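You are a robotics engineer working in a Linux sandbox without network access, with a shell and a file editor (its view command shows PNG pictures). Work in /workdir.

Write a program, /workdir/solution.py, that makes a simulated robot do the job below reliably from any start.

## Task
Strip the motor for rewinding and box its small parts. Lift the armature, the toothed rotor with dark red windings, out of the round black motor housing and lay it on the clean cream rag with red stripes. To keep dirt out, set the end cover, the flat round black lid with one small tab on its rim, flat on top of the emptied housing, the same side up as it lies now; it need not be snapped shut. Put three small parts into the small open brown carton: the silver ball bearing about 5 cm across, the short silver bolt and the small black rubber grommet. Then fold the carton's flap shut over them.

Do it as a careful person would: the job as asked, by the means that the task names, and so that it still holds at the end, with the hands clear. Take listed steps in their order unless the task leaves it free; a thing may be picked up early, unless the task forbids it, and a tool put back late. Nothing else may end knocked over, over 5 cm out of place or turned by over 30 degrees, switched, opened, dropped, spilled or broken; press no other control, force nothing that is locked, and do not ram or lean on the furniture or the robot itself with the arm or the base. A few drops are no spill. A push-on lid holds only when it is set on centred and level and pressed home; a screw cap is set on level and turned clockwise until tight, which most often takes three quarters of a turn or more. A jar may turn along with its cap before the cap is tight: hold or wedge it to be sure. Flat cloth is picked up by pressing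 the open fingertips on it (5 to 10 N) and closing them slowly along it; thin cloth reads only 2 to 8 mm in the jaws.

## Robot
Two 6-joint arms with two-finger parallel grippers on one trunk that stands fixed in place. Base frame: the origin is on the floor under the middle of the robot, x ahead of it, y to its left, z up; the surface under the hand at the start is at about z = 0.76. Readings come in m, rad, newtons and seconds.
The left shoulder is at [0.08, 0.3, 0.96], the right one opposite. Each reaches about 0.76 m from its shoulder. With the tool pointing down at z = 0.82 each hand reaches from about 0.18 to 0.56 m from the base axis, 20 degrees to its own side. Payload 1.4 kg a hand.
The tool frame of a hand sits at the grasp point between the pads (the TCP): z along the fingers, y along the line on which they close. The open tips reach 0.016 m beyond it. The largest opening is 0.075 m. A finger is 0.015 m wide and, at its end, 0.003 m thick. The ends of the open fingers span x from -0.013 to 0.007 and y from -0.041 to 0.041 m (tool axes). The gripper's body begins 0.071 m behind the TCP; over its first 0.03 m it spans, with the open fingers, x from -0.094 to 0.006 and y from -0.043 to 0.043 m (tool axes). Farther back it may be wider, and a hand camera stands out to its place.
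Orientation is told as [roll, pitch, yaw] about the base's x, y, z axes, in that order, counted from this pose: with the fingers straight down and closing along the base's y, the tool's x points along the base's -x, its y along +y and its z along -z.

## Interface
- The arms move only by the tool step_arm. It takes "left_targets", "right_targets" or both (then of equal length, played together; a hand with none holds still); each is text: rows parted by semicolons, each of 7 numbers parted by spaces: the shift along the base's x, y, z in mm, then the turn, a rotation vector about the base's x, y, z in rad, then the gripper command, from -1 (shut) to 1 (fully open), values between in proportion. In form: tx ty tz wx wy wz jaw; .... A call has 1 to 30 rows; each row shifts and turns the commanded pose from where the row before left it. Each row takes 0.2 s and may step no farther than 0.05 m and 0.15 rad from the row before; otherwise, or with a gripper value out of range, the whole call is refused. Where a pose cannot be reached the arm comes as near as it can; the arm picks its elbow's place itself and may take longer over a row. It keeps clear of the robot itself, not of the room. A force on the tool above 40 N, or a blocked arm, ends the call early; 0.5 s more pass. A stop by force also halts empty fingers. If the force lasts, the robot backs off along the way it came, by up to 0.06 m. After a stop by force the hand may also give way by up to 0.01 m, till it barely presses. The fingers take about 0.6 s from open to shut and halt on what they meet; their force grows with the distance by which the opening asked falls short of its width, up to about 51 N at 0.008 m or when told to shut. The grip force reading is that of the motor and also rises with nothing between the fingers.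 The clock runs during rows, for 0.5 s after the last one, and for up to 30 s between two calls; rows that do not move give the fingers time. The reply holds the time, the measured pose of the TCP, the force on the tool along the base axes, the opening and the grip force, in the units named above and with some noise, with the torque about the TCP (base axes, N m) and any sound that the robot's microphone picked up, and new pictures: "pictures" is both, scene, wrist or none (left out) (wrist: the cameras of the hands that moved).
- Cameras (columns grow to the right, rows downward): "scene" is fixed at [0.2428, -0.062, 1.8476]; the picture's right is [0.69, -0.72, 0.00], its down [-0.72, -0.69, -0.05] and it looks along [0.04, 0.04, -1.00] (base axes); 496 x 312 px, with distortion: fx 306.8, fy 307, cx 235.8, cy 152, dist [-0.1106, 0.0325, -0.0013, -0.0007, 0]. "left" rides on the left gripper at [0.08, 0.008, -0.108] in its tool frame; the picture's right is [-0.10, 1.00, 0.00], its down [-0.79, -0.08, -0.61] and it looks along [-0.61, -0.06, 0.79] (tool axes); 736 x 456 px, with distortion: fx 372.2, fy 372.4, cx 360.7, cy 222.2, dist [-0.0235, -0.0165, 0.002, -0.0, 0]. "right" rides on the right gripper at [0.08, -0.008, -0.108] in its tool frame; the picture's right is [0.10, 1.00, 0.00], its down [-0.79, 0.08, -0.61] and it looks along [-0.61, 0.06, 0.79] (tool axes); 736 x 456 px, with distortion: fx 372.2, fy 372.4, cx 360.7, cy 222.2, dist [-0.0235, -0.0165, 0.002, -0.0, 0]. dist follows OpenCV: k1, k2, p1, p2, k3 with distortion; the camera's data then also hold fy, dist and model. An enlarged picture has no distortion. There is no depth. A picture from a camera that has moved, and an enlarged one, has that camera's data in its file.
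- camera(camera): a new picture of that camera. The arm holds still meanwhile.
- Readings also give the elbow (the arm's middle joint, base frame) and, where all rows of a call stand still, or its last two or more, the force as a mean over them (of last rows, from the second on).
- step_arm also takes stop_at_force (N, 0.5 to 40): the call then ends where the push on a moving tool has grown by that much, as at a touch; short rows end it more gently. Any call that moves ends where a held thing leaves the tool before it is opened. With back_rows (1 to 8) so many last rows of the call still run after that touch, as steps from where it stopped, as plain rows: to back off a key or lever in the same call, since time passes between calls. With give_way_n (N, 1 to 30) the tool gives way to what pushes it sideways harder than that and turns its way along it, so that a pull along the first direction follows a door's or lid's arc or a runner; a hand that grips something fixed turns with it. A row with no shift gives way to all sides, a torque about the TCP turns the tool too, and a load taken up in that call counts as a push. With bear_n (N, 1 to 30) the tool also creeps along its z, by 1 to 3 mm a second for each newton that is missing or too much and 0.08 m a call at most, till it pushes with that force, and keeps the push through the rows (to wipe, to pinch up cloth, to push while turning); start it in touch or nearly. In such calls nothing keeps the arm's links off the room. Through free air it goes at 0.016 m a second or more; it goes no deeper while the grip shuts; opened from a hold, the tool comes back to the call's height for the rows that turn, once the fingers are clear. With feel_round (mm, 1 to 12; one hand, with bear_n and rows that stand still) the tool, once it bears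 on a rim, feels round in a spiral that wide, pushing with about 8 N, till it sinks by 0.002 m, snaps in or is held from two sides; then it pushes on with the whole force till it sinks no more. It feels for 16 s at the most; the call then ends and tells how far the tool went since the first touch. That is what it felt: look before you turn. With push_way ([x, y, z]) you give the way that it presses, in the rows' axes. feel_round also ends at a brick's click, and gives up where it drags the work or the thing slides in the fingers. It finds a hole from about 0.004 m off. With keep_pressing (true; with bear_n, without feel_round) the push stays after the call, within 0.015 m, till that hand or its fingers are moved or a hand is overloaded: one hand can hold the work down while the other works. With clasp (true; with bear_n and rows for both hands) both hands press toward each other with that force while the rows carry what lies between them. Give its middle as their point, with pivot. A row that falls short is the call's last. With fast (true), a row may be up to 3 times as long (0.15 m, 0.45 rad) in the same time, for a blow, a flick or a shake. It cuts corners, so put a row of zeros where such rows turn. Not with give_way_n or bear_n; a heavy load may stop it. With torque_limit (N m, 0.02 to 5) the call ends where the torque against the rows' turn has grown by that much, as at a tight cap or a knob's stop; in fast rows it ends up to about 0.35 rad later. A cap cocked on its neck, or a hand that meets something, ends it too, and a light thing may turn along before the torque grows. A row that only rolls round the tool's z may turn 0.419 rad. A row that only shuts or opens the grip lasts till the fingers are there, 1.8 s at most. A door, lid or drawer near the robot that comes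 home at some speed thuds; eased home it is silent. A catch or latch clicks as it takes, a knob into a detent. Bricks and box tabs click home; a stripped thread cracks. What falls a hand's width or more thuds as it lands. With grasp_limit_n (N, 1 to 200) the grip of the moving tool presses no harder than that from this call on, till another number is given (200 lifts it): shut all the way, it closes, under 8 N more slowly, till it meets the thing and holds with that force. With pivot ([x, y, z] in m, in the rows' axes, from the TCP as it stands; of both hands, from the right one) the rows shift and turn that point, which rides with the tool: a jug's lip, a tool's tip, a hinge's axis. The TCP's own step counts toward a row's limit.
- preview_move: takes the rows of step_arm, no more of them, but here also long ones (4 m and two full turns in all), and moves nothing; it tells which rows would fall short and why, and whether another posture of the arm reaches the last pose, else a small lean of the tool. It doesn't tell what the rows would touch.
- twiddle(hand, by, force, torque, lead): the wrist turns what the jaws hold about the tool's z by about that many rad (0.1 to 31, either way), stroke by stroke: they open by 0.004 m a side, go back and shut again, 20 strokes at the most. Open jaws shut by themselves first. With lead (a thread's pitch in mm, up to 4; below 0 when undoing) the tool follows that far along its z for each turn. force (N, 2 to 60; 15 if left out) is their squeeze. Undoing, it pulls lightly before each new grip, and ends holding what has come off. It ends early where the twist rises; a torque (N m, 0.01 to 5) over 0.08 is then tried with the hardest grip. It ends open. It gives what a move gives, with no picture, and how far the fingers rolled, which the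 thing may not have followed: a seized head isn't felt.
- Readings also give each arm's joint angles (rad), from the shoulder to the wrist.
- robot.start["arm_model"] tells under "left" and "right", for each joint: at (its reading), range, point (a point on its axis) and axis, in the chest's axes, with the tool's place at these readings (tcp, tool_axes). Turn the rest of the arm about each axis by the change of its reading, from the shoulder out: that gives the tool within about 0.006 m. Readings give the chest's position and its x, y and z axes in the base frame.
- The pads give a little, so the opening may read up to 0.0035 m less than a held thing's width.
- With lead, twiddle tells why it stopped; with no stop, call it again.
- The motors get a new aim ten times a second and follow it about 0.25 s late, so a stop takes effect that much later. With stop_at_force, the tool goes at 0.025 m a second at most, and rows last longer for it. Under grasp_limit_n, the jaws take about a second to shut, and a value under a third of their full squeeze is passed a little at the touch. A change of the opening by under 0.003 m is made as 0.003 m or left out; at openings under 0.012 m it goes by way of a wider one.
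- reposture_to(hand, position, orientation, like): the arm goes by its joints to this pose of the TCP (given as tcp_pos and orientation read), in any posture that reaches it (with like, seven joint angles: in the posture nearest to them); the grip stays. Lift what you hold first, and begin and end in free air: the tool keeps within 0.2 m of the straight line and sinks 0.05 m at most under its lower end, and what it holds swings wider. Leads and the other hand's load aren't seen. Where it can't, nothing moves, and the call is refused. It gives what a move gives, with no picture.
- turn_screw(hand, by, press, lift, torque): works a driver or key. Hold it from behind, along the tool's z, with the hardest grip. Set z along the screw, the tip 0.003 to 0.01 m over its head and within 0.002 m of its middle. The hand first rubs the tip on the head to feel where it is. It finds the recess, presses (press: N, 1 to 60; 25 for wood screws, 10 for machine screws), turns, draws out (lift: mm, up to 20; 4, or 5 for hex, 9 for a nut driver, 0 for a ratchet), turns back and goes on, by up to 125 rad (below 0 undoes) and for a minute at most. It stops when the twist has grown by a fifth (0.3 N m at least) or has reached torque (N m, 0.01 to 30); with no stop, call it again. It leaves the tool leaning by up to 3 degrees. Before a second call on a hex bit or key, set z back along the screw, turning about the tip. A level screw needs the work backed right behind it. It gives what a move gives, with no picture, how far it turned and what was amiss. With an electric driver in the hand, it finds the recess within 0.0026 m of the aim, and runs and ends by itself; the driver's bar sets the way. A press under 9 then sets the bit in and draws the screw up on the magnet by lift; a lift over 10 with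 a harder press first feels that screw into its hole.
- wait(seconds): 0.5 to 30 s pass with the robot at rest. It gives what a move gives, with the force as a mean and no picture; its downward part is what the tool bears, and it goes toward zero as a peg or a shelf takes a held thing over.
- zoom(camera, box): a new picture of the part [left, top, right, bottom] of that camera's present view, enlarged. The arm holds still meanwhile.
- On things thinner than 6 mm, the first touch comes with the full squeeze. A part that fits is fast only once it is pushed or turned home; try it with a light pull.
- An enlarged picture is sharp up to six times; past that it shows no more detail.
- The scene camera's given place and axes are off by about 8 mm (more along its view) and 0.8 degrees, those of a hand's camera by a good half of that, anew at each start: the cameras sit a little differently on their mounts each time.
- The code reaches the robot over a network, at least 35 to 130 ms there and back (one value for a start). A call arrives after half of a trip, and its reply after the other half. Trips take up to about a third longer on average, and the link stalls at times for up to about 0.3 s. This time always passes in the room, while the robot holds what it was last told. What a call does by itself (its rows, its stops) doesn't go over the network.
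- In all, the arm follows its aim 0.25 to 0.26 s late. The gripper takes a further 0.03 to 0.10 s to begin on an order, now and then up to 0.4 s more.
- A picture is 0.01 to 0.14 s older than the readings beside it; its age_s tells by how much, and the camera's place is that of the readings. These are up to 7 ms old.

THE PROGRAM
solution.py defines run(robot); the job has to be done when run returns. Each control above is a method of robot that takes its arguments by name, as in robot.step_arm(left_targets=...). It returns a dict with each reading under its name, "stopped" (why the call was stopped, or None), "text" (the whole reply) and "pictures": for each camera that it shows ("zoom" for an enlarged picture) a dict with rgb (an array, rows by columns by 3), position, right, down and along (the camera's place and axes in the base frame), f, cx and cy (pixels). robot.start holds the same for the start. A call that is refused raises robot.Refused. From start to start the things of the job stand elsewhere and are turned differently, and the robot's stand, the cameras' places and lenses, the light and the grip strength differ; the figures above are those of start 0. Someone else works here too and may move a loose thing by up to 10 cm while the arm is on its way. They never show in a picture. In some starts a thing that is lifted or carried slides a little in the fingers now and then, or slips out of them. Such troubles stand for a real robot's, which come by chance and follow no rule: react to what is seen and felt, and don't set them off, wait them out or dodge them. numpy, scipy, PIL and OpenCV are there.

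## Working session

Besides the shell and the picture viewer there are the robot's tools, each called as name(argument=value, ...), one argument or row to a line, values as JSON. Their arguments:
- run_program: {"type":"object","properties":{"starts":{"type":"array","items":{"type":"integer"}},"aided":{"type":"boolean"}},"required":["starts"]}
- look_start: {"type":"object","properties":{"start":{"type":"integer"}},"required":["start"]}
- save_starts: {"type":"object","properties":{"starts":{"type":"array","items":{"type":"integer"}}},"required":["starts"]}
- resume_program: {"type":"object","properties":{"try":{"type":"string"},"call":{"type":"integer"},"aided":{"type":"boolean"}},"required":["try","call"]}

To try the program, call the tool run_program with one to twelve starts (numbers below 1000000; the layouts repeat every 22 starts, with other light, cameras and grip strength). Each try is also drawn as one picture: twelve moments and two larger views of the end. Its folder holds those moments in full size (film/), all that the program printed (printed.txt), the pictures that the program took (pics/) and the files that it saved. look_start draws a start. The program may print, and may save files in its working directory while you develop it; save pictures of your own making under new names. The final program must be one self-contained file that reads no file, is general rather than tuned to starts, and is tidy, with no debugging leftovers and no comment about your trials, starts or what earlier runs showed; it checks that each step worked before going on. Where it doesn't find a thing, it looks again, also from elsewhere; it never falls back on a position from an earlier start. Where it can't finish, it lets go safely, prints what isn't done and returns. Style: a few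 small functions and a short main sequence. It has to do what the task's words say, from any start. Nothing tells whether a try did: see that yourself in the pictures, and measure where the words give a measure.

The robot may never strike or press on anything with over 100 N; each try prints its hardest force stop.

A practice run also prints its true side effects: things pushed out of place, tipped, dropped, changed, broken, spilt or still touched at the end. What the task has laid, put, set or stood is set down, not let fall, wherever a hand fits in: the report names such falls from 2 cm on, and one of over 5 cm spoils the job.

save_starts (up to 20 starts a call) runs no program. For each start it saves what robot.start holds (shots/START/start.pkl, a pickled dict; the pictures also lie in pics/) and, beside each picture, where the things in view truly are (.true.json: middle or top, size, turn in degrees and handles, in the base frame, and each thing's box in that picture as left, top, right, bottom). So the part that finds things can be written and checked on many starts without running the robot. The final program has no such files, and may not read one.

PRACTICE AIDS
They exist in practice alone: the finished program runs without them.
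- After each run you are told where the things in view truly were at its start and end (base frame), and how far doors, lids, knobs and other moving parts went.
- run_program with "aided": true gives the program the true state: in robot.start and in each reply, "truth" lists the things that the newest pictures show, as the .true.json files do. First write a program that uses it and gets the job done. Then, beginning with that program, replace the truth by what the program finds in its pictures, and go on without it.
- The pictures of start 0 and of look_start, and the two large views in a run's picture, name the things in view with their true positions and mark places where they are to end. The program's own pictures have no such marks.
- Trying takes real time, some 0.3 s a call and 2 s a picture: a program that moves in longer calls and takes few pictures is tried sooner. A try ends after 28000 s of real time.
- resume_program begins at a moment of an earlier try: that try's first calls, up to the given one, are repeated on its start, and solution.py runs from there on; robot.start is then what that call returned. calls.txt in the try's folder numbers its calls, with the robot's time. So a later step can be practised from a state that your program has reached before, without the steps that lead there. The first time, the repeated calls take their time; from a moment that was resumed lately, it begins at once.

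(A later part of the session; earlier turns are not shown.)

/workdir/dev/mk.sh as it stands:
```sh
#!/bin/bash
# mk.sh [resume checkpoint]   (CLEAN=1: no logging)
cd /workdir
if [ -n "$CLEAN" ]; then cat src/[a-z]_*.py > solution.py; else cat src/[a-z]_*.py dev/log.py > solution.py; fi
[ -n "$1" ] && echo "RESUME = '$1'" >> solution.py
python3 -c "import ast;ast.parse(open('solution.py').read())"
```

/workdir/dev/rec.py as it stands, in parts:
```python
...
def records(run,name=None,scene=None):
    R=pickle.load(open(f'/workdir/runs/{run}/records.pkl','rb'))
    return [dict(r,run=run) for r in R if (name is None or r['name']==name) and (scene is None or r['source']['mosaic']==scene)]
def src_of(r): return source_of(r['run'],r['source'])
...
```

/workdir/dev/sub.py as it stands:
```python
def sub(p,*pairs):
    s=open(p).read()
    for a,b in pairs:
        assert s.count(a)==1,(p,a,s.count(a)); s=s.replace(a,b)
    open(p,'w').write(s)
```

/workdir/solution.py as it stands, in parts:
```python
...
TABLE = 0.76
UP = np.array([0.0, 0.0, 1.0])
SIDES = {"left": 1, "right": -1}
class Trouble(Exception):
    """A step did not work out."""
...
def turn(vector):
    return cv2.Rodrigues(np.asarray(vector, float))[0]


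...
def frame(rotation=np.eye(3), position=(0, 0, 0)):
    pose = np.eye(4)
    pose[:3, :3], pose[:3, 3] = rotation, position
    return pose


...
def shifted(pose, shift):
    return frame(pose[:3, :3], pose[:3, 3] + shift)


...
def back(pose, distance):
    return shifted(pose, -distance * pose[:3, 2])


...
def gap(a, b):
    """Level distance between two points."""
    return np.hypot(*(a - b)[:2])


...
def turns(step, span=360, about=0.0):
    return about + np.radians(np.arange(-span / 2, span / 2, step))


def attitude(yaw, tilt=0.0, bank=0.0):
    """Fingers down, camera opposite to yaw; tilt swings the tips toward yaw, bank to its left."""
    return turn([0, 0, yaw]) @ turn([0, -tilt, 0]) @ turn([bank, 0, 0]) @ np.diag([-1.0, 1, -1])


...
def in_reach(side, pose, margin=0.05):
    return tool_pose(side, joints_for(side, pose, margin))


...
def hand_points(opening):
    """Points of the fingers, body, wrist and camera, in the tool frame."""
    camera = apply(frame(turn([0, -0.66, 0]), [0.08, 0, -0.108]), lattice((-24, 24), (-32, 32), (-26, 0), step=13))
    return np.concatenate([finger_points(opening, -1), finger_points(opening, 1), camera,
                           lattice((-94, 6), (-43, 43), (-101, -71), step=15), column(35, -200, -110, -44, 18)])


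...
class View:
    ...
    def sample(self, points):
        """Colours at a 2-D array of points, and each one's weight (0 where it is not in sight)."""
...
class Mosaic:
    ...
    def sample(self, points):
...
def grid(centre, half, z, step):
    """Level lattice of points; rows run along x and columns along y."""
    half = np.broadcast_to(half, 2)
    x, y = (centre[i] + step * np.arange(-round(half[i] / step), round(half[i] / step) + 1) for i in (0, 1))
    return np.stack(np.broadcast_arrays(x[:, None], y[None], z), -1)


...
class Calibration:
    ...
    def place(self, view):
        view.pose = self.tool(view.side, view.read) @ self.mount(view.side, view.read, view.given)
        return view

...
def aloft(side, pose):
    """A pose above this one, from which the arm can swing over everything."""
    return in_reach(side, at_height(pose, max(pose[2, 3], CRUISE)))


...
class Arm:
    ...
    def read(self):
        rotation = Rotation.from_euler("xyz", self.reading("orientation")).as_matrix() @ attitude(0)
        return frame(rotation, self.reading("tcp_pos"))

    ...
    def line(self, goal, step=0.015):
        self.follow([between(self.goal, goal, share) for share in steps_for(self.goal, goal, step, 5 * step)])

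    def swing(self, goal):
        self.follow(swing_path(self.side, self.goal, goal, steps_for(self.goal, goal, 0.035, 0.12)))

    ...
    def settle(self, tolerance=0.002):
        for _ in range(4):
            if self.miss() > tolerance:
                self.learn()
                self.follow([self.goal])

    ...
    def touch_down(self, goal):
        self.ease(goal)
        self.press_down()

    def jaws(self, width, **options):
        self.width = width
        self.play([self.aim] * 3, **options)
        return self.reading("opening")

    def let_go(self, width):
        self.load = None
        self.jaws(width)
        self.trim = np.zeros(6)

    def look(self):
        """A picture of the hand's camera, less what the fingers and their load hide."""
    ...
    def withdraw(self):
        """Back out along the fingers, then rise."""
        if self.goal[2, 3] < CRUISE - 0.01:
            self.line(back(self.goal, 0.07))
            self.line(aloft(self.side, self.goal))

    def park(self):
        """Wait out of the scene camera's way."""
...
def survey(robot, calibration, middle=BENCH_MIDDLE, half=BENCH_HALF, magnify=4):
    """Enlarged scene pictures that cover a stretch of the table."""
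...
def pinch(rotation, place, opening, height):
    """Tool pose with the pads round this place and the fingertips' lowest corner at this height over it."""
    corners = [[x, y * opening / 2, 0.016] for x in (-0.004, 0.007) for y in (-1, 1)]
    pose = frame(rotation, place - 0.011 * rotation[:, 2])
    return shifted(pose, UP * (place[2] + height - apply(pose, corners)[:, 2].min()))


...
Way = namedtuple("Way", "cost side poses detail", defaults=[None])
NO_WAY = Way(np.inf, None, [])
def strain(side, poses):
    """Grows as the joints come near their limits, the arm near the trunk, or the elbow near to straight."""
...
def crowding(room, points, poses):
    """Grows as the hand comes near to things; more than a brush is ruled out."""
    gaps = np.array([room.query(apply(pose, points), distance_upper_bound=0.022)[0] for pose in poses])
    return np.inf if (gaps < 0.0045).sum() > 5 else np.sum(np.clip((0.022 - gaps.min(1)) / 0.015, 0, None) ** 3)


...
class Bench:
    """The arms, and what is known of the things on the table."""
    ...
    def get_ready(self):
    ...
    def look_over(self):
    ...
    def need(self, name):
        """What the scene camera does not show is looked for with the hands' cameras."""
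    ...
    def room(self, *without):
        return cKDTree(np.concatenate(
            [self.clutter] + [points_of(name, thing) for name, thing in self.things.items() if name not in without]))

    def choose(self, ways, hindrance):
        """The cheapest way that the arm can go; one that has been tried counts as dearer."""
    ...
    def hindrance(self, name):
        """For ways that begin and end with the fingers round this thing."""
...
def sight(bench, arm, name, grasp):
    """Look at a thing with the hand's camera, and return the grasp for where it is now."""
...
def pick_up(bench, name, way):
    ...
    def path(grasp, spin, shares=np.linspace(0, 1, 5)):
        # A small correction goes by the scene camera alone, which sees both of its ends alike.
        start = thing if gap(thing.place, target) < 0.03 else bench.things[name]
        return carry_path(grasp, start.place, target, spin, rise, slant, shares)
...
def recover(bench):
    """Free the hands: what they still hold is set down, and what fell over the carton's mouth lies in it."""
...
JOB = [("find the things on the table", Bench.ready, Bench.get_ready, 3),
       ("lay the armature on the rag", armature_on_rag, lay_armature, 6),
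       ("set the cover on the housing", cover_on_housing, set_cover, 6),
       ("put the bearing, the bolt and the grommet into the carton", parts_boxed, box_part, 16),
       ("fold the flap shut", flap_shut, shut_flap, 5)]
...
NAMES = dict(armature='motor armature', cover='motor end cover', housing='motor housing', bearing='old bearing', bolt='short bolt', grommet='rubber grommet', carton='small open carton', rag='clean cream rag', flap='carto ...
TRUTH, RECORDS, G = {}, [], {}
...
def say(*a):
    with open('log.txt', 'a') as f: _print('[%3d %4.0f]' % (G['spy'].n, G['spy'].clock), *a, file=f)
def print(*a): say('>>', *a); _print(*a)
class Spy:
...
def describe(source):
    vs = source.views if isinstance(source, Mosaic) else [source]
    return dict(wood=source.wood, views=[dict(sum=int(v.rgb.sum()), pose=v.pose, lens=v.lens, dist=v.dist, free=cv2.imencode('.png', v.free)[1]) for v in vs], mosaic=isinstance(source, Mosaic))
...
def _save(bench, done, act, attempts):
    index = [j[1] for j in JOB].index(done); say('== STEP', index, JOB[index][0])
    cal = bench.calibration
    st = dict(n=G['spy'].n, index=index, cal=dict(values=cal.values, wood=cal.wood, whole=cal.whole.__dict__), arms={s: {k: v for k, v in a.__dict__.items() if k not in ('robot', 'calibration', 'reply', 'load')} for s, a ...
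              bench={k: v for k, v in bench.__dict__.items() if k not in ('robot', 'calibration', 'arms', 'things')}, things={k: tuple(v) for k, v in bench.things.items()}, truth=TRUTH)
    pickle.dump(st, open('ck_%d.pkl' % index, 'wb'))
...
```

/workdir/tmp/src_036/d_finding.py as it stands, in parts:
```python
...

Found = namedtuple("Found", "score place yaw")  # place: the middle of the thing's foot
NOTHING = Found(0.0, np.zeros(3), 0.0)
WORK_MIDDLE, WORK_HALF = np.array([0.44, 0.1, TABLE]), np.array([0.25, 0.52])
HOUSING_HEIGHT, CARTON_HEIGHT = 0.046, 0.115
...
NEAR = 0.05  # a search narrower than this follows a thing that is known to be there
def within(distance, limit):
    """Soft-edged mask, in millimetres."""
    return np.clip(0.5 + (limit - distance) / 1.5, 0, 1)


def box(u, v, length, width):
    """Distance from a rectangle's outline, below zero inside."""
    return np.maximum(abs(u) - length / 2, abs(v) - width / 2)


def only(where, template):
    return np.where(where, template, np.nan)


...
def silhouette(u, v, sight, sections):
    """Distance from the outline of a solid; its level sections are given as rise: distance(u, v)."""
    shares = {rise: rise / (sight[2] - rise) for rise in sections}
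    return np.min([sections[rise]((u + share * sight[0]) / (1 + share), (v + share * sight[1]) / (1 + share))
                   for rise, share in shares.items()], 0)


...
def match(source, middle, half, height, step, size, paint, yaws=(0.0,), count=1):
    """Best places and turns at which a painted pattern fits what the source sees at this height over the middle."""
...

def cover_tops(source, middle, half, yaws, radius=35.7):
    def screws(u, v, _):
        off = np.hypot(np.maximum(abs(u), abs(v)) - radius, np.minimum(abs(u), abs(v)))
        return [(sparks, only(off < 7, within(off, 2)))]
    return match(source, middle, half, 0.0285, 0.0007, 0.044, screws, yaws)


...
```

View /workdir/tmp/a.png

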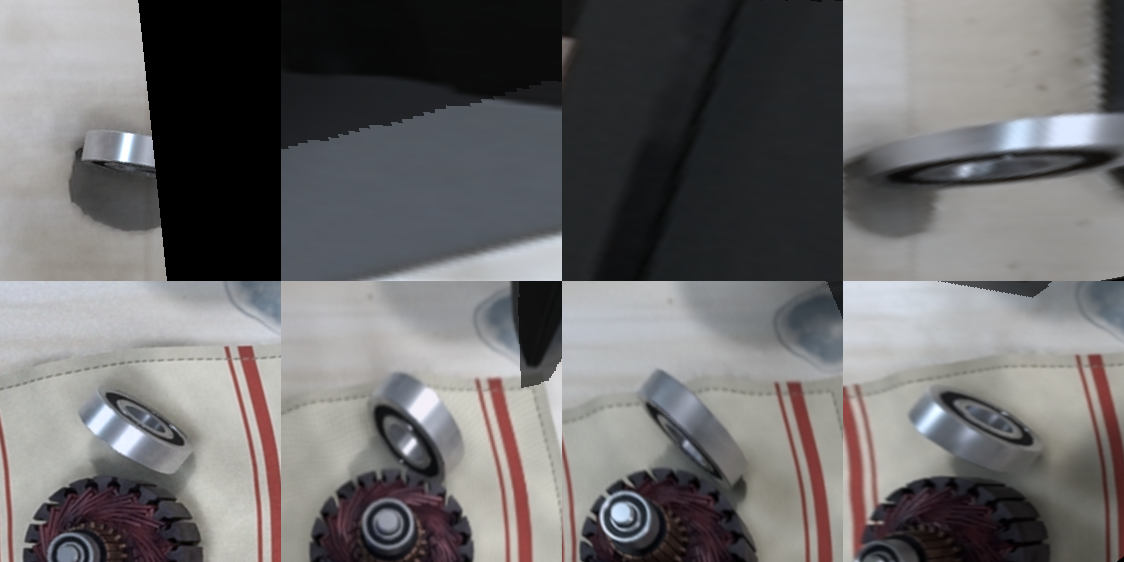

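View /workdir/runs/036_start144/film.png

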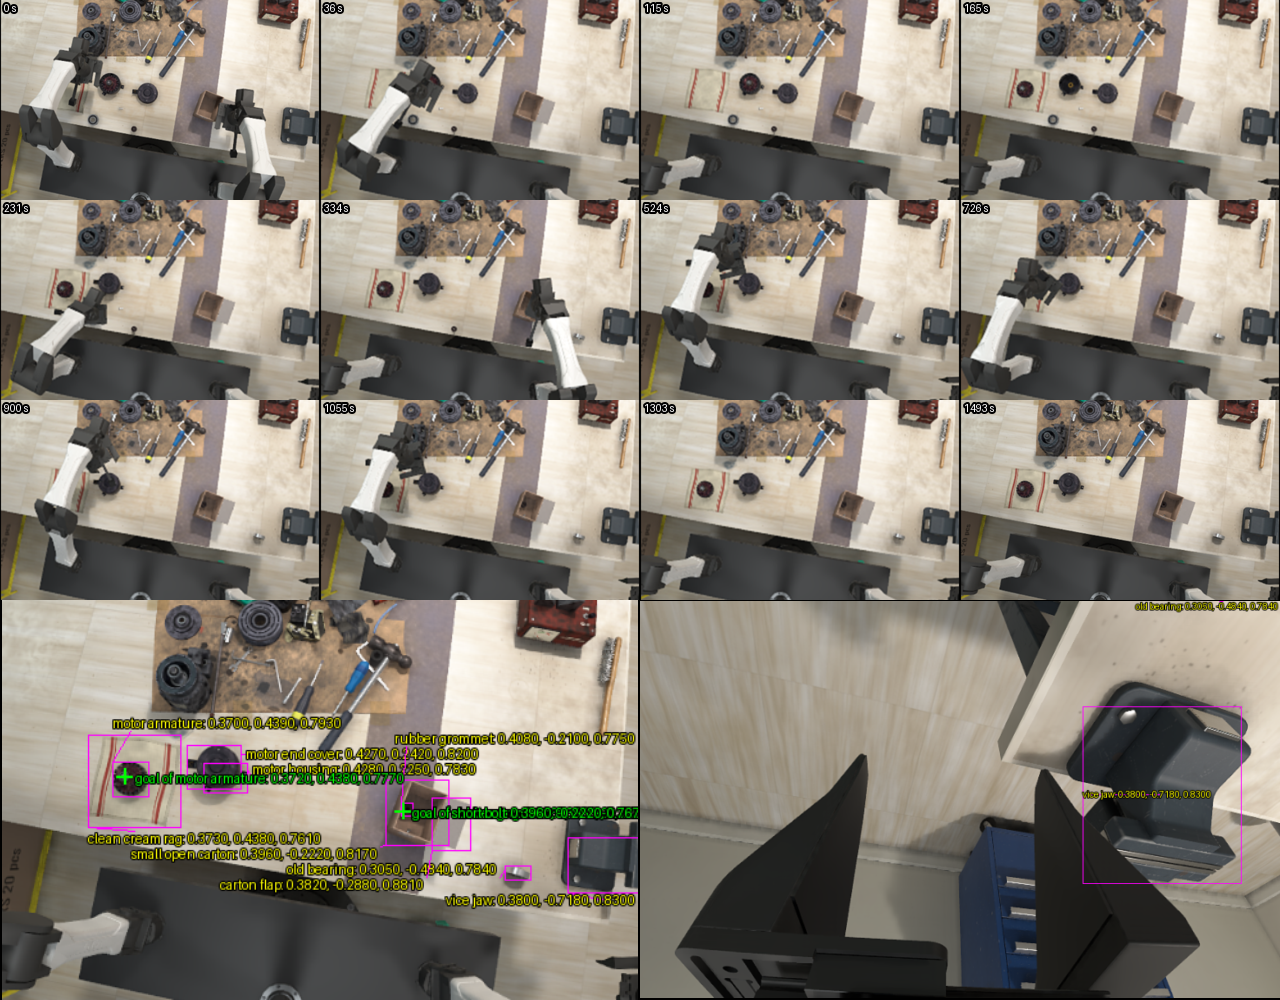

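```bash
cd /workdir && python3 - <<'E'
import sys,re; sys.path.insert(0,'dev')
from sub import sub
sub('src/d_finding.py',
('''Found = namedtuple("Found", "score place yaw")  # place: the middle of the thing's foot''',
 '''Found = namedtuple("Found", "score place yaw on_edge", defaults=[False])  # place: the middle of the thing's foot'''),
('np.array([0.44, 0.1, TABLE]), np.array([0.25, 0.52])','np.array([0.44, 0.04, TABLE]), np.array([0.25, 0.59])'),
('''def cover_tops(''','''def find_bearing_on_edge(source, middle, half):
    """A bearing that has fallen may stand on its rim; the yaw is the way it would roll."""
    def blob(u, v, _):
        r = np.hypot(u, v)
        return [(steel, only((r < 14) | (abs(r - 36) < 5), within(r, 20)))]

    def section(rise):
        return lambda u, v: box(u, v, 2 * np.sqrt(26.1 ** 2 - rise ** 2), 15)

    def wheel(u, v, sight):
        outline = silhouette(u, v, sight, {rise: section(rise) for rise in range(-26, 27, 4)})
        share = (np.sign(sight[1]) * 7.5 - v) / (sight[1] - v + 1e-6)
        seal = within(abs(np.hypot(u + share * (sight[0] - u), share * sight[2]) - 18.2), 3)
        return [(steel, only(outline < 7, within(outline, 0) * (1 - seal)))]
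    if np.max(half) < NEAR:
        return [found._replace(on_edge=True) for found in match(source, middle, half, 0.026, 0.001, 0.048, wheel, turns(7.5, 180))]
    return [fine for rough in match(source, middle, half, 0.026, 0.001, 0.042, blob, count=8)
            for fine in find_bearing_on_edge(source, rough.place, 0.02)]


def cover_tops('''))
E
cat >> dev/harness.py <<'E'

# ---- harness: stand the bearing up and collect pictures
def true_bearing(b):
    t = [t for t in b.robot.camera(camera='scene').get('truth', []) if t['name'] == NAMES['bearing']]
    return t and t[0]
def stand_up(b, target, spin):
    thing = b.need('bearing'); ways = []
    for side, yaw in product(SIDES, turns(20)):
        g = pinch(attitude(yaw, 0.65), thing.place, 0.068, 0.003)
        for yaw2 in turns(20):
            c = thing.place + UP * 0.0075
            M = frame(turn(UP * (yaw2 - yaw)) @ turn(np.pi / 2 * np.array([-np.sin(yaw), np.cos(yaw), 0])), target + UP * 0.026) @ frame(position=-c)
            ways.append(Way(abs(np.sin(yaw2 - spin)), side, [g, M @ g]))
    way = b.choose(ways, b.hindrance('bearing'))
    if way is NO_WAY: raise Trouble('harness: no way')
    arm = b.arms[way.side]; g = pick_up(b, 'bearing', way); down = way.poses[1]
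    arm.withdraw(); arm.swing(aloft(arm.side, down)); arm.line(shifted(down, UP * 0.04)); arm.settle(); arm.touch_down(down); arm.let_go(0.075)
    arm.line(back(arm.goal, 0.06), 0.006); arm.park()
def collect(b):
    t = true_bearing(b); say('TRUE', t)
    m = survey(b.robot, b.calibration, WORK_MIDDLE, WORK_HALF)
    RECORDS.append(dict(name='edge', n=0, source=describe(m), truth=t, front=b.front))
    if not t or abs(t.get('tilt', 0) - 90) > 20: return False
    F = sorted(find_bearing_on_edge(m, WORK_MIDDLE, WORK_HALF), key=lambda f: -f.score); say('edge', F[:3])
    near = [f for f in F if gap(f.place, np.array(t['centre'])) < 0.04]
    if not near: return True
    f = near[0]
    for k, (tilt, flip) in enumerate(((0, 0), (0.4, 0), (0.2, np.pi))):
        g = pinch(attitude(f.yaw + flip, tilt), f.place, 0.036, 0.03)
        side = min(SIDES, key=lambda s: strain(s, [g])); arm = b.arms[side]
        if strain(side, [g]) > 2: continue
        arm.width = 0.036
        for d, pose in ((0, in_reach(side, frame(g[:3, :3], f.place + UP * 0.052 + g[:3, :3] @ [0.013, 0, -0.095]))), (1, back(g, 0.05))):
            if d == 0: arm.swing(aloft(side, pose))
            if crowding(b.room('bearing'), hand_points(0.036), [pose]) > 3: break
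            arm.line(pose); v = arm.look()
            RECORDS.append(dict(name='edge', n=1 + d, source=describe(v), truth=t, guess=tuple(f)))
        arm.park()
    return True
def HARNESS(b):
    rng = np.random.default_rng(int(1e6 * b.things['carton'].score))
    spots = grid([b.front + 0.14, -0.02], [0.06, 0.42], TABLE, 0.02).reshape(-1, 3)
    spots = spots[b.room('bearing').query(spots + UP * 0.03)[0] > 0.1]
    for _ in range(8):
        try:
            stand_up(b, spots[rng.integers(len(spots))], rng.uniform(0, 7))
            return True
        except Trouble as t:
            say('harness', t); recover(b); b.look_over()
def run(robot):
    G['spy'] = robot = Spy(robot)
    try:
        b = Bench(robot); b.get_ready(); _save(b, JOB[3][1], 0, 0)
        if HARNESS(b): collect(b)
    except Exception:
        print(traceback.format_exc())
    pickle.dump(RECORDS, open('records.pkl', 'wb'))
E
dev/mk.sh; cat dev/harness.py >> solution.py
cat > tmp/st2.py <<'E'
exec(open('/workdir/dev/rec.py').read())
import time
for run,p,n0 in (('036_start144',[0.305,-0.484],239),('036_start153',[0.433,0.374],204)):
    R=[r for r in records(run,'bearing') if r['n']>=n0]; seen=set(); k=0
    for r in R:
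        key=r['source']['views'][0]['sum']
        if key in seen or r['n']>n0+45: continue
        seen.add(key); s=src_of(r)
        c,w=s.sample(grid(p,0.01,TABLE+0.026,0.002))
        if r['source']['mosaic']:
            t=time.time(); print(run,[(round(float(f.score),2),f.place[:2].round(3)) for f in sorted(find_bearing_on_edge(s,WORK_MIDDLE,WORK_HALF),key=lambda f:-f.score)[:4]],time.time()-t)
        elif (w>0).mean()>0.9: print('  ',find_bearing_on_edge(s,np.append(p,TABLE),0.03))
E
python3 tmp/st2.py
```

```text
036_start144 [(0.68, array([ 0.29, -0.48])), (0.56, array([0.63, 0.16])), (0.52, array([0.56, 0.09])), (0.45, array([ 0.5 , -0.01]))] 2.506098985671997
036_start153 [(0.6, array([0.43, 0.38])), (0.56, array([0.57, 0.04])), (0.55, array([0.64, 0.12])), (0.48, array([ 0.51, -0.05]))] 2.510390520095825
```

run_program(
  starts=[1,4,7,10,13,16],
  aided=true,
)

```text
start 1: the program ran to its end; ended at 174 s after 117 calls; force stops 0; side effects: none; picture: runs/038_start1/film.png
truly, at the start (base frame, m): motor armature middle [0.48, 0.18, 0.797], turned -90.0 degrees; clean cream rag middle [0.423, 0.388, 0.761], its own corners [[0.316, 0.485, 0.761], [0.325, 0.288, 0.761], [0.523, 0.295, 0.762], [0.515, 0.492, 0.761]], 100% lying open; motor end cover middle [0.521, 0.0, 0.774], turned -90.0 degrees; motor housing middle [0.48, 0.174, 0.783], turned -90.0 degrees; old bearing middle [0.321, 0.185, 0.767], turned -121.0 degrees; small open carton middle [0.324, -0.103, 0.817], turned 101.0 degrees; rubber grommet middle [0.395, 0.009, 0.771], turned -77.0 degrees; short bolt middle [0.394, 0.071, 0.764], turned 155.0 degrees; carton flap middle [0.258, -0.116, 0.881], turned to 11.7 degrees (shut 180.0, open 0.0); compressor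 shaft middle [0.654, 0.297, 0.904], turned to -0.0 degrees (shut 0.0, open 360.0); air-con compressor middle [0.672, 0.295, 0.833], turned -90.0 degrees; small pry bar middle [0.725, 0.241, 0.767], turned 4.0 degrees; small spanner middle [0.76, 0.188, 0.765], turned -30.0 degrees; grey screwdriver middle [0.698, 0.011, 0.776], turned -13.0 degrees; small hex key middle [0.765, 0.165, 0.766], turned -92.0 degrees; extension bar middle [0.698, 0.051, 0.768], turned -22.0 degrees
truly, at the end (base frame, m): motor armature middle [0.48, 0.18, 0.797], turned -90.0 degrees; clean cream rag middle [0.423, 0.388, 0.761], its own corners [[0.316, 0.485, 0.761], [0.324, 0.288, 0.761], [0.523, 0.295, 0.762], [0.515, 0.492, 0.761]], 100% lying open; motor end cover middle [0.521, 0.0, 0.774], turned -90.0 degrees; motor housing middle [0.48, 0.174, 0.783], turned -90.0 degrees; old bearing middle [0.365, 0.303, 0.769], turned -133.0 degrees; small open carton middle [0.324, -0.103, 0.817], turned 101.0 degrees; rubber grommet middle [0.395, 0.009, 0.771], turned -77.0 degrees; short bolt middle [0.394, 0.071, 0.764], turned 155.0 degrees; carton flap middle [0.258, -0.116, 0.881], turned to 11.7 degrees (shut 180.0, open 0.0); vice jaw middle [0.43, -0.768, 0.83], slid to -0.0 (shut 0.0, open 0.08); six-hundred-millimetre wiper pack middle [0.263, 0.952, 1.07], turned 0.0 degrees
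truly, parts that move: carton flap turns from 180 (shut) to 0 (open) degrees: 11.7 at the start, 11.7 to 11.7 on the way, 11.7 at the end; compressor shaft turns from 0 (shut) to 360 (open) degrees: -0 at the start, -0 to -0 on the way, -0 at the end; vice jaw slides from 0 (shut) to 80 (open) mm: -0 at the start, -0 to -0 on the way, -0 at the end; compressor pulley seat turns from 0 (shut) to 360 (open) degrees: 0 at the start, 0 to 0 on the way, 0 at the end; vice screw bar turns from 0 (shut) to 200 (open) degrees: -0 at the start, -0 to -0 on the way, -0 at the end

start 4: the program ran to its end; ended at 220 s after 250 calls; force stops 0; side effects: none; picture: runs/038_start4/film.png
truly, at the start (base frame, m): motor armature middle [0.53, 0.23, 0.797], turned -90.0 degrees; clean cream rag middle [0.473, 0.438, 0.761], its own corners [[0.366, 0.535, 0.761], [0.375, 0.338, 0.761], [0.573, 0.345, 0.762], [0.565, 0.542, 0.761]], 100% lying open; motor end cover middle [0.571, 0.05, 0.774], turned -90.0 degrees; motor housing middle [0.53, 0.224, 0.783], turned -90.0 degrees; old bearing middle [0.397, 0.284, 0.767], turned -44.0 degrees; small open carton middle [0.38, -0.122, 0.817], turned 124.0 degrees; rubber grommet middle [0.521, 0.133, 0.771], turned -173.0 degrees; short bolt middle [0.381, 0.197, 0.764], turned -26.0 degrees; carton flap middle [0.325, -0.16, 0.881], turned to 11.7 degrees (shut 180.0, open 0.0); compressor shaft middle [0.704, 0.347, 0.904], turned to -0.0 degrees (shut 0.0, open 360.0); compressor pulley seat middle [0.704, 0.347, 0.863], turned to 0.0 degrees (shut 0.0, open 360.0); air-con compressor middle [0.722, 0.345, 0.833], turned -90.0 degrees; small pry bar middle [0.775, 0.291, 0.767], turned 4.0 degrees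; grey screwdriver middle [0.748, 0.061, 0.776], turned -13.0 degrees; extension bar middle [0.748, 0.101, 0.768], turned -22.0 degrees; small spanner middle [0.81, 0.238, 0.765], turned -30.0 degrees
truly, at the end (base frame, m): motor armature middle [0.53, 0.23, 0.797], turned -90.0 degrees; clean cream rag middle [0.486, 0.439, 0.761], its own corners [[0.388, 0.544, 0.761], [0.38, 0.347, 0.761], [0.579, 0.339, 0.762], [0.586, 0.536, 0.761]], 100% lying open; motor end cover middle [0.571, 0.05, 0.774], turned -90.0 degrees; motor housing middle [0.53, 0.224, 0.783], turned -90.0 degrees; old bearing middle [0.416, 0.343, 0.785], turned 27.0 degrees; small open carton middle [0.38, -0.122, 0.817], turned 124.0 degrees; rubber grommet middle [0.521, 0.133, 0.771], turned -173.0 degrees; short bolt middle [0.381, 0.197, 0.764], turned -26.0 degrees; carton flap middle [0.325, -0.16, 0.881], turned to 11.7 degrees (shut 180.0, open 0.0); vice jaw middle [0.48, -0.718, 0.83], slid to -0.0 (shut 0.0, open 0.08); six-hundred-millimetre wiper pack middle [0.149, 1.002, 1.07], turned 0.0 degrees; six-hundred-millimetre wiper pack middle [0.067, 1.006, 1.07], turned 0.0 degrees; five-hundred-fifty-millimetre wiper pack middle [-0.015, 1.002, 1.095], turned 0.0 degrees
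truly, parts that move: carton flap turns from 180 (shut) to 0 (open) degrees: 11.7 at the start, 11.7 to 11.7 on the way, 11.7 at the end; compressor shaft turns from 0 (shut) to 360 (open) degrees: -0 at the start, -0 to -0 on the way, -0 at the end; compressor pulley seat turns from 0 (shut) to 360 (open) degrees: 0 at the start, 0 to 0 on the way, 0 at the end; vice jaw slides from 0 (shut) to 80 (open) mm: -0 at the start, -0 to -0 on the way, -0 at the end

start 7: the program ran to its end; ended at 171 s after 109 calls; force stops 0; side effects: none; picture: runs/038_start7/film.png
truly, at the start (base frame, m): motor armature middle [0.43, 0.23, 0.797], turned -90.0 degrees; clean cream rag middle [0.373, 0.438, 0.761], its own corners [[0.266, 0.535, 0.761], [0.275, 0.338, 0.761], [0.473, 0.345, 0.762], [0.465, 0.542, 0.761]], 100% lying open; motor end cover middle [0.471, 0.05, 0.774], turned -90.0 degrees; motor housing middle [0.43, 0.224, 0.783], turned -90.0 degrees; old bearing middle [0.257, 0.299, 0.767], turned 37.0 degrees; small open carton middle [0.388, -0.13, 0.817], turned 155.0 degrees; rubber grommet middle [0.287, 0.112, 0.771], turned -16.0 degrees; carton flap middle [0.36, -0.191, 0.881], turned to 11.7 degrees (shut 180.0, open 0.0); compressor shaft middle [0.604, 0.347, 0.904], turned to -0.0 degrees (shut 0.0, open 360.0); air-con compressor middle [0.622, 0.345, 0.833], turned -90.0 degrees; small pry bar middle [0.675, 0.291, 0.767], turned 4.0 degrees; grey screwdriver middle [0.648, 0.061, 0.776], turned -13.0 degrees; extension bar middle [0.648, 0.101, 0.768], turned -22.0 degrees; small spanner middle [0.71, 0.238, 0.765], turned -30.0 degrees; small hex key middle [0.715, 0.215, 0.766], turned -92.0 degrees; medium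 hex key middle [0.679, 0.151, 0.766], turned -160.0 degrees
truly, at the end (base frame, m): motor armature middle [0.43, 0.23, 0.797], turned -90.0 degrees; clean cream rag middle [0.373, 0.438, 0.761], its own corners [[0.266, 0.535, 0.761], [0.275, 0.338, 0.761], [0.473, 0.345, 0.762], [0.465, 0.542, 0.761]], 100% lying open; motor end cover middle [0.471, 0.05, 0.774], turned -90.0 degrees; motor housing middle [0.43, 0.224, 0.783], turned -90.0 degrees; old bearing middle [0.419, -0.279, 0.767], turned -174.0 degrees; small open carton middle [0.388, -0.13, 0.817], turned 155.0 degrees; rubber grommet middle [0.287, 0.112, 0.771], turned -16.0 degrees; carton flap middle [0.36, -0.191, 0.881], turned to 11.7 degrees (shut 180.0, open 0.0); vice jaw middle [0.38, -0.718, 0.83], slid to -0.0 (shut 0.0, open 0.08); vice screw bar middle [0.38, -0.793, 0.806], turned to -0.0 degrees (shut 0.0, open 200.0)
truly, parts that move: carton flap turns from 180 (shut) to 0 (open) degrees: 11.7 at the start, 11.7 to 11.7 on the way, 11.7 at the end; compressor shaft turns from 0 (shut) to 360 (open) degrees: -0 at the start, -0 to -0 on the way, -0 at the end; compressor pulley seat turns from 0 (shut) to 360 (open) degrees: 0 at the start, 0 to 0 on the way, 0 at the end; vice screw bar turns from 0 (shut) to 200 (open) degrees: -0 at the start, -0 to -0 on the way, -0 at the end; vice jaw slides from 0 (shut) to 80 (open) mm: -0 at the start, -0 to -0 on the way, -0 at the end

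start 10: the program ran to its end; ended at 163 s after 118 calls; force stops 0; side effects: none; picture: runs/038_start10/film.png
truly, at the start (base frame, m): motor armature middle [0.48, 0.23, 0.797], turned -90.0 degrees; clean cream rag middle [0.423, 0.438, 0.761], its own corners [[0.316, 0.535, 0.761], [0.325, 0.338, 0.761], [0.523, 0.345, 0.762], [0.515, 0.542, 0.761]], 100% lying open; motor end cover middle [0.521, 0.05, 0.774], turned -90.0 degrees; motor housing middle [0.48, 0.224, 0.783], turned -90.0 degrees; old bearing middle [0.311, 0.164, 0.767], turned -11.0 degrees; small open carton middle [0.356, -0.098, 0.817], turned 122.0 degrees; rubber grommet middle [0.372, 0.131, 0.771], turned 168.0 degrees; carton flap middle [0.299, -0.133, 0.881], turned to 11.7 degrees (shut 180.0, open 0.0); compressor shaft middle [0.654, 0.347, 0.904], turned to -0.0 degrees (shut 0.0, open 360.0); compressor pulley seat middle [0.654, 0.347, 0.863], turned to 0.0 degrees (shut 0.0, open 360.0); air-con compressor middle [0.672, 0.345, 0.833], turned -90.0 degrees; small pry bar middle [0.725, 0.291, 0.767], turned 4.0 degrees; grey screwdriver middle [0.698, 0.061, 0.776], turned -13.0 degrees; extension bar middle [0.698, 0.101, 0.768], turned -22.0 degrees; small spanner middle [0.76, 0.238, 0.765], turned -30.0 degrees; small hex key middle [0.765, 0.215, 0.766], turned -92.0 degrees
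truly, at the end (base frame, m): 
truly, parts that move: carton flap turns from 180 (shut) to 0 (open) degrees: 11.7 at the start, 11.7 to 11.7 on the way, 11.7 at the end; compressor shaft turns from 0 (shut) to 360 (open) degrees: -0 at the start, -0 to -0 on the way, -0 at the end; compressor pulley seat turns from 0 (shut) to 360 (open) degrees: 0 at the start, 0 to 0 on the way, 0 at the end; vice jaw slides from 0 (shut) to 80 (open) mm: -0 at the start, -0 to -0 on the way, -0 at the end; vice screw bar turns from 0 (shut) to 200 (open) degrees: -0 at the start, -0 to -0 on the way, -0 at the end

start 13: the program ran to its end; ended at 167 s after 118 calls; force stops 0; side effects: none; picture: runs/038_start13/film.png
truly, at the start (base frame, m): motor armature middle [0.43, 0.23, 0.797], turned -90.0 degrees; clean cream rag middle [0.373, 0.438, 0.761], its own corners [[0.266, 0.535, 0.761], [0.275, 0.338, 0.761], [0.473, 0.345, 0.762], [0.465, 0.542, 0.761]], 100% lying open; motor end cover middle [0.373, -0.008, 0.774], turned -109.0 degrees; motor housing middle [0.43, 0.224, 0.783], turned -90.0 degrees; old bearing middle [0.314, 0.237, 0.767], turned -156.0 degrees; small open carton middle [0.276, -0.165, 0.817], turned -3.0 degrees; rubber grommet middle [0.384, 0.119, 0.771], turned -98.0 degrees; carton flap middle [0.279, -0.098, 0.881], turned to 11.7 degrees (shut 180.0, open 0.0); compressor shaft middle [0.604, 0.347, 0.904], turned to -0.0 degrees (shut 0.0, open 360.0); compressor pulley seat middle [0.604, 0.347, 0.863], turned to 0.0 degrees (shut 0.0, open 360.0); air-con compressor middle [0.622, 0.345, 0.833], turned -90.0 degrees; small pry bar middle [0.675, 0.291, 0.767], turned 4.0 degrees; grey screwdriver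 middle [0.648, 0.061, 0.776], turned -13.0 degrees; extension bar middle [0.648, 0.101, 0.768], turned -22.0 degrees; small spanner middle [0.71, 0.238, 0.765], turned -30.0 degrees; small hex key middle [0.715, 0.215, 0.766], turned -92.0 degrees
truly, at the end (base frame, m): motor armature middle [0.43, 0.23, 0.797], turned -90.0 degrees; clean cream rag middle [0.373, 0.438, 0.761], its own corners [[0.266, 0.535, 0.761], [0.275, 0.338, 0.761], [0.473, 0.345, 0.762], [0.465, 0.542, 0.761]], 100% lying open; motor end cover middle [0.373, -0.008, 0.774], turned -109.0 degrees; motor housing middle [0.43, 0.224, 0.783], turned -90.0 degrees; old bearing middle [0.337, -0.317, 0.767], turned 17.0 degrees; small open carton middle [0.276, -0.165, 0.817], turned -3.0 degrees; rubber grommet middle [0.384, 0.119, 0.771], turned -98.0 degrees; short bolt middle [0.289, 0.131, 0.764], turned 56.0 degrees; carton flap middle [0.279, -0.098, 0.881], turned to 11.7 degrees (shut 180.0, open 0.0); vice jaw middle [0.38, -0.718, 0.83], slid to -0.0 (shut 0.0, open 0.08); vice screw bar middle [0.38, -0.793, 0.806], turned to -0.0 degrees (shut 0.0, open 200.0)
truly, parts that move: carton flap turns from 180 (shut) to 0 (open) degrees: 11.7 at the start, 11.7 to 11.7 on the way, 11.7 at the end; compressor shaft turns from 0 (shut) to 360 (open) degrees: -0 at the start, -0 to -0 on the way, -0 at the end; compressor pulley seat turns from 0 (shut) to 360 (open) degrees: 0 at the start, 0 to 0 on the way, 0 at the end; vice screw bar turns from 0 (shut) to 200 (open) degrees: -0 at the start, -0 to -0 on the way, -0 at the end; vice jaw slides from 0 (shut) to 80 (open) mm: -0 at the start, -0 to -0 on the way, -0 at the end

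start 16: the program ran to its end; ended at 166 s after 99 calls; force stops 0; side effects: none; picture: runs/038_start16/film.png
truly, at the start (base frame, m): motor armature middle [0.43, 0.23, 0.797], turned -90.0 degrees; clean cream rag middle [0.373, 0.438, 0.761], its own corners [[0.266, 0.535, 0.761], [0.275, 0.338, 0.761], [0.473, 0.345, 0.762], [0.465, 0.542, 0.761]], 100% lying open; motor end cover middle [0.398, 0.071, 0.774], turned -14.0 degrees; motor housing middle [0.43, 0.224, 0.783], turned -90.0 degrees; old bearing middle [0.325, 0.234, 0.767], turned -95.0 degrees; small open carton middle [0.328, -0.137, 0.817], turned -25.0 degrees; rubber grommet middle [0.253, -0.007, 0.771], turned 176.0 degrees; short bolt middle [0.345, 0.181, 0.764], turned -58.0 degrees; carton flap middle [0.357, -0.076, 0.881], turned to 11.7 degrees (shut 180.0, open 0.0); compressor shaft middle [0.604, 0.347, 0.904], turned to -0.0 degrees (shut 0.0, open 360.0); air-con compressor middle [0.622, 0.345, 0.833], turned -90.0 degrees; small pry bar middle [0.675, 0.291, 0.767], turned 4.0 degrees; grey screwdriver middle [0.648, 0.061, 0.776], turned -13.0 degrees; extension bar middle [0.648, 0.101, 0.768], turned -22.0 degrees; small spanner middle [0.71, 0.238, 0.765], turned -30.0 degrees; small hex key middle [0.715, 0.215, 0.766], turned -92.0 degrees
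truly, at the end (base frame, m): motor armature middle [0.43, 0.23, 0.797], turned -90.0 degrees; clean cream rag middle [0.373, 0.438, 0.761], its own corners [[0.266, 0.535, 0.761], [0.275, 0.338, 0.761], [0.473, 0.345, 0.762], [0.465, 0.542, 0.761]], 100% lying open; motor end cover middle [0.398, 0.071, 0.774], turned -14.0 degrees; motor housing middle [0.43, 0.224, 0.783], turned -90.0 degrees; old bearing middle [0.298, -0.486, 0.767], turned -117.0 degrees; small open carton middle [0.328, -0.137, 0.817], turned -25.0 degrees; rubber grommet middle [0.253, -0.007, 0.771], turned 176.0 degrees; short bolt middle [0.345, 0.181, 0.764], turned -58.0 degrees; carton flap middle [0.357, -0.076, 0.881], turned to 11.7 degrees (shut 180.0, open 0.0); vice jaw middle [0.38, -0.718, 0.83], slid to -0.0 (shut 0.0, open 0.08); vice screw bar middle [0.38, -0.793, 0.806], turned to -0.0 degrees (shut 0.0, open 200.0)
truly, parts that move: carton flap turns from 180 (shut) to 0 (open) degrees: 11.7 at the start, 11.7 to 11.7 on the way, 11.7 at the end; compressor shaft turns from 0 (shut) to 360 (open) degrees: -0 at the start, -0 to -0 on the way, -0 at the end; compressor pulley seat turns from 0 (shut) to 360 (open) degrees: 0 at the start, 0 to 0 on the way, 0 at the end; vice screw bar turns from 0 (shut) to 200 (open) degrees: -0 at the start, -0 to -0 on the way, -0 at the end; vice jaw slides from 0 (shut) to 80 (open) mm: -0 at the start, -0 to -0 on the way, -0 at the end
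```

```bash
cd /workdir && for s in 1 4 7 10 13 16; do echo == $s; grep -v "scene \|way " runs/038_start$s/log.txt | tail -9 | cut -c1-210; done
```

```text
== 1
[ 75  132]    left bearing 0.89 [ 0 -4] 0
[ 77  133]    left bearing 0.88 [0 0] 0
[ 81  139] jaws 0 -> 0.0475 57.9 miss [-2.2 -0.4 -1.6] [-0.3  0.4  0.3]
[ 82  139]    ~ bearing [321, 185, 767, -121.0, 0, 0] -> [317, 186, 768, -122.0, 0, None]
[ 90  154]    ~ bearing [317, 186, 768, -122.0, 0, None] -> [343, 259, 800, 145.0, 92, None]
[ 92  156] touch miss [ 1.2 -1.5 12.5] [ 1.2 -1.  -0.5] steps 1 [ 1.7 -2.6 15.3] [-4.3, 3.1, 13.4] [-7.1, 0.7, 16.6]
[ 94  158] jaws 0.075 -> 0.0745 0.0 miss [-1.6  1.2  2.7] [ 1.1  0.7 -0.2]
[ 99  171]    ~ bearing [343, 259, 800, 143.0, 92, 0] -> [365, 303, 769, -133.0, 1, None]
[ 99  171] TRUE {'name': 'old bearing', 'centre': [0.365, 0.303, 0.769], 'size': [0.052, 0.052, 0.015], 'yaw': -133.0, 'tilt': 1, 'foot_top_z': [0.761, 0.777]}
== 4
[205  174]    ~ rag [473, 438, 761, None, 0, 0] -> [476, 439, 761, None, None, None]
[205  174]    ~ bearing [397, 284, 767, -44.0, 0, 0] -> [417, 346, 796, 13.0, 90, None]
[207  176] touch miss [ 4.5  2.5 12.5] [-0.3 -0.7  0.2] steps 1 [ 6.7  2.3 14. ] [-4.0, -3.8, 8.1] [-3.9, -1.9, 10.1]
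[208  176]    ~ bearing [417, 346, 796, 13.0, 90, None] -> [419, 348, 797, 9.0, 90, None]
[209  178] jaws 0.075 -> 0.075 0.0 miss [0.8 1.7 0.8] [ 0.4 -0.2 -0. ]
[214  188]    ~ rag [476, 439, 761, None, 0, 0] -> [486, 439, 761, None, None, None]
[214  188]    ~ bearing [419, 348, 797, 9.0, 90, None] -> [416, 343, 785, 27.0, 85, None]
[214  188] TRUE {'name': 'old bearing', 'centre': [0.416, 0.343, 0.785], 'size': [0.052, 0.052, 0.015], 'yaw': 27.0, 'tilt': 85, 'foot_top_z': [0.75, 0.82]}
[234  188] edge [Found(score=0.7071079476400536, place=array([0.42, 0.34, 0.76]), yaw=np.float64(0.2617993877991494), on_edge=True), Found(score=0.6288497372138336, place=array([0.67, 0.38, 0.76]), yaw=np.float
== 7
[ 65  126]    right bearing 0.81 [1 5] 0
[ 68  129]    right bearing 0.80 [-3  3] 0
[ 70  131]    right bearing 0.80 [ 0 -1] 0
[ 73  135] jaws 0 -> 0.0511 52.0 miss [-0.6  1.4 -0. ] [ 0.3  0.1 -0.3]
[ 85  156]    ~ bearing [257, 299, 767, 37.0, 0, 0] -> [406, -317, 801, 169.0, 91, None]
[ 87  158] touch miss [ 1.1  0.1 10.4] [ 0.8  0.6 -0.3] steps 1 [ 1.  -0.8 11.2] [-1.0, -1.7, 5.3] [-4.8, 1.5, 8.5]
[ 89  159] jaws 0.075 -> 0.0749 0.0 miss [-0.5 -0.6  0.9] [ 0.   0.  -0.1]
[ 94  169]    ~ bearing [406, -317, 801, 168.0, 91, 0] -> [419, -279, 767, -174.0, 0, None]
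[ 94  169] TRUE {'name': 'old bearing', 'centre': [0.419, -0.279, 0.767], 'size': [0.052, 0.052, 0.015], 'yaw': -174.0, 'tilt': 0, 'foot_top_z': [0.76, 0.775]}
== 10
[ 66   87] == STEP 3 put the bearing, the bolt and the grommet into the carton
[ 67   87] PICK bearing
[ 70  122]    right bearing 0.85 [-2  1] 0
[ 73  125]    right bearing 0.84 [-1  1] 0
[ 76  129] jaws 0 -> 0.0509 59.7 miss [1.6 2.  3.1] [ 0.6 -0.1 -0.3]
[ 86  144]    ~ bearing [311, 164, 767, -11.0, 0, 0] -> [435, -441, 798, 8.0, 87, None]
[ 88  146] touch miss [ 3.2 -0.3 11.8] [-0.8  0.2  0.6] steps 1 [ 3.7  0.8 14.1] [-5.4, 1.0, 9.9] [-5.8, 1.9, 11.8]
[ 90  148] jaws 0.075 -> 0.0749 0.0 miss [1.3 0.4 1.3] [-0.1 -0.1  0. ]
[ 96  162] TRUE []
== 13
[ 69   90] PICK bearing
[ 73  125]    right bearing 0.89 [-2 -1] 0
[ 76  128]    right bearing 0.86 [2 0] 0
[ 79  132] jaws 0 -> 0.0506 57.0 miss [ 0.4 -0.   1.3] [-0.2  0.2  0.1]
[ 90  152]    ~ bearing [314, 237, 767, -156.0, 0, 0] -> [323, -356, 797, -33.0, 91, None]
[ 92  154] touch miss [ 2.4 -2.7 11.4] [ 0.5  0.5 -0.5] steps 1 [ 2.5 -4.4 13.1] [-2.6, 0.7, 11.7] [-3.7, 0.4, 14.8]
[ 94  155] jaws 0.075 -> 0.0746 0.1 miss [ 0.  -0.6  0.2] [-0.2  0.4  0.2]
[ 99  165]    ~ bearing [323, -356, 797, -33.0, 91, 0] -> [337, -317, 767, 17.0, 0, None]
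[ 99  165] TRUE {'name': 'old bearing', 'centre': [0.337, -0.317, 0.767], 'size': [0.052, 0.052, 0.015], 'yaw': 17.0, 'tilt': 0, 'foot_top_z': [0.76, 0.775]}
== 16
[ 60   90] PICK bearing
[ 63  123]    right bearing 0.86 [2 0] 0
[ 66  127]    right bearing 0.82 [-1  2] 0
[ 70  132] jaws 0 -> 0.0505 55.8 miss [1.3 1.2 1.9] [ 0.2 -0.3 -0.3]
[ 80  148]    ~ bearing [325, 234, 767, -96.0, 0, 0] -> [320, -451, 798, -31.0, 90, None]
[ 82  150] touch miss [0.9 0.  9.9] [-0.2  1.   0.2] steps 1 [ 0.8 -1.1  9.7] [-3.4, -1.3, 5.4] [-4.4, 0.4, 7.3]
[ 84  152] jaws 0.075 -> 0.0745 0.0 miss [-0.2 -0.   0.2] [0.  0.1 0. ]
[ 89  165]    ~ bearing [320, -451, 798, -30.0, 90, 0] -> [298, -486, 767, -117.0, 0, None]
[ 89  165] TRUE {'name': 'old bearing', 'centre': [0.298, -0.486, 0.767], 'size': [0.052, 0.052, 0.015], 'yaw': -117.0, 'tilt': 0, 'foot_top_z': [0.76, 0.775]}
```

```bash
cd /workdir && python3 - <<'E'
import sys,re; sys.path.insert(0,'dev')
from sub import sub
sub('dev/harness.py',('attitude(yaw, 0.65)','attitude(yaw, 0.7)'),('turn(np.pi / 2 * np.array','turn(1.42 * np.array'),('target + UP * 0.026)','target + UP * 0.028)'),
("    arm.line(back(arm.goal, 0.06), 0.006); arm.park()","    arm.line(shifted(arm.goal, UP * 0.06), 0.006); arm.park()"),
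("arm.let_go(0.075)","arm.let_go(0.056); arm.jaws(0.075)"),
("[b.front + 0.14, -0.02], [0.06, 0.42]","[b.front + 0.16, -0.02], [0.08, 0.42]"),
("        if HARNESS(b): collect(b)","        RECORDS.append(dict(name='first', source=describe(survey(robot, b.calibration, WORK_MIDDLE, WORK_HALF))))\n        for _ in range(2):\n            if not HARNESS(b) or collect(b): break\n            b.look_over()"))
E
dev/mk.sh; cat dev/harness.py >> solution.py
```

```text
(no output)
```

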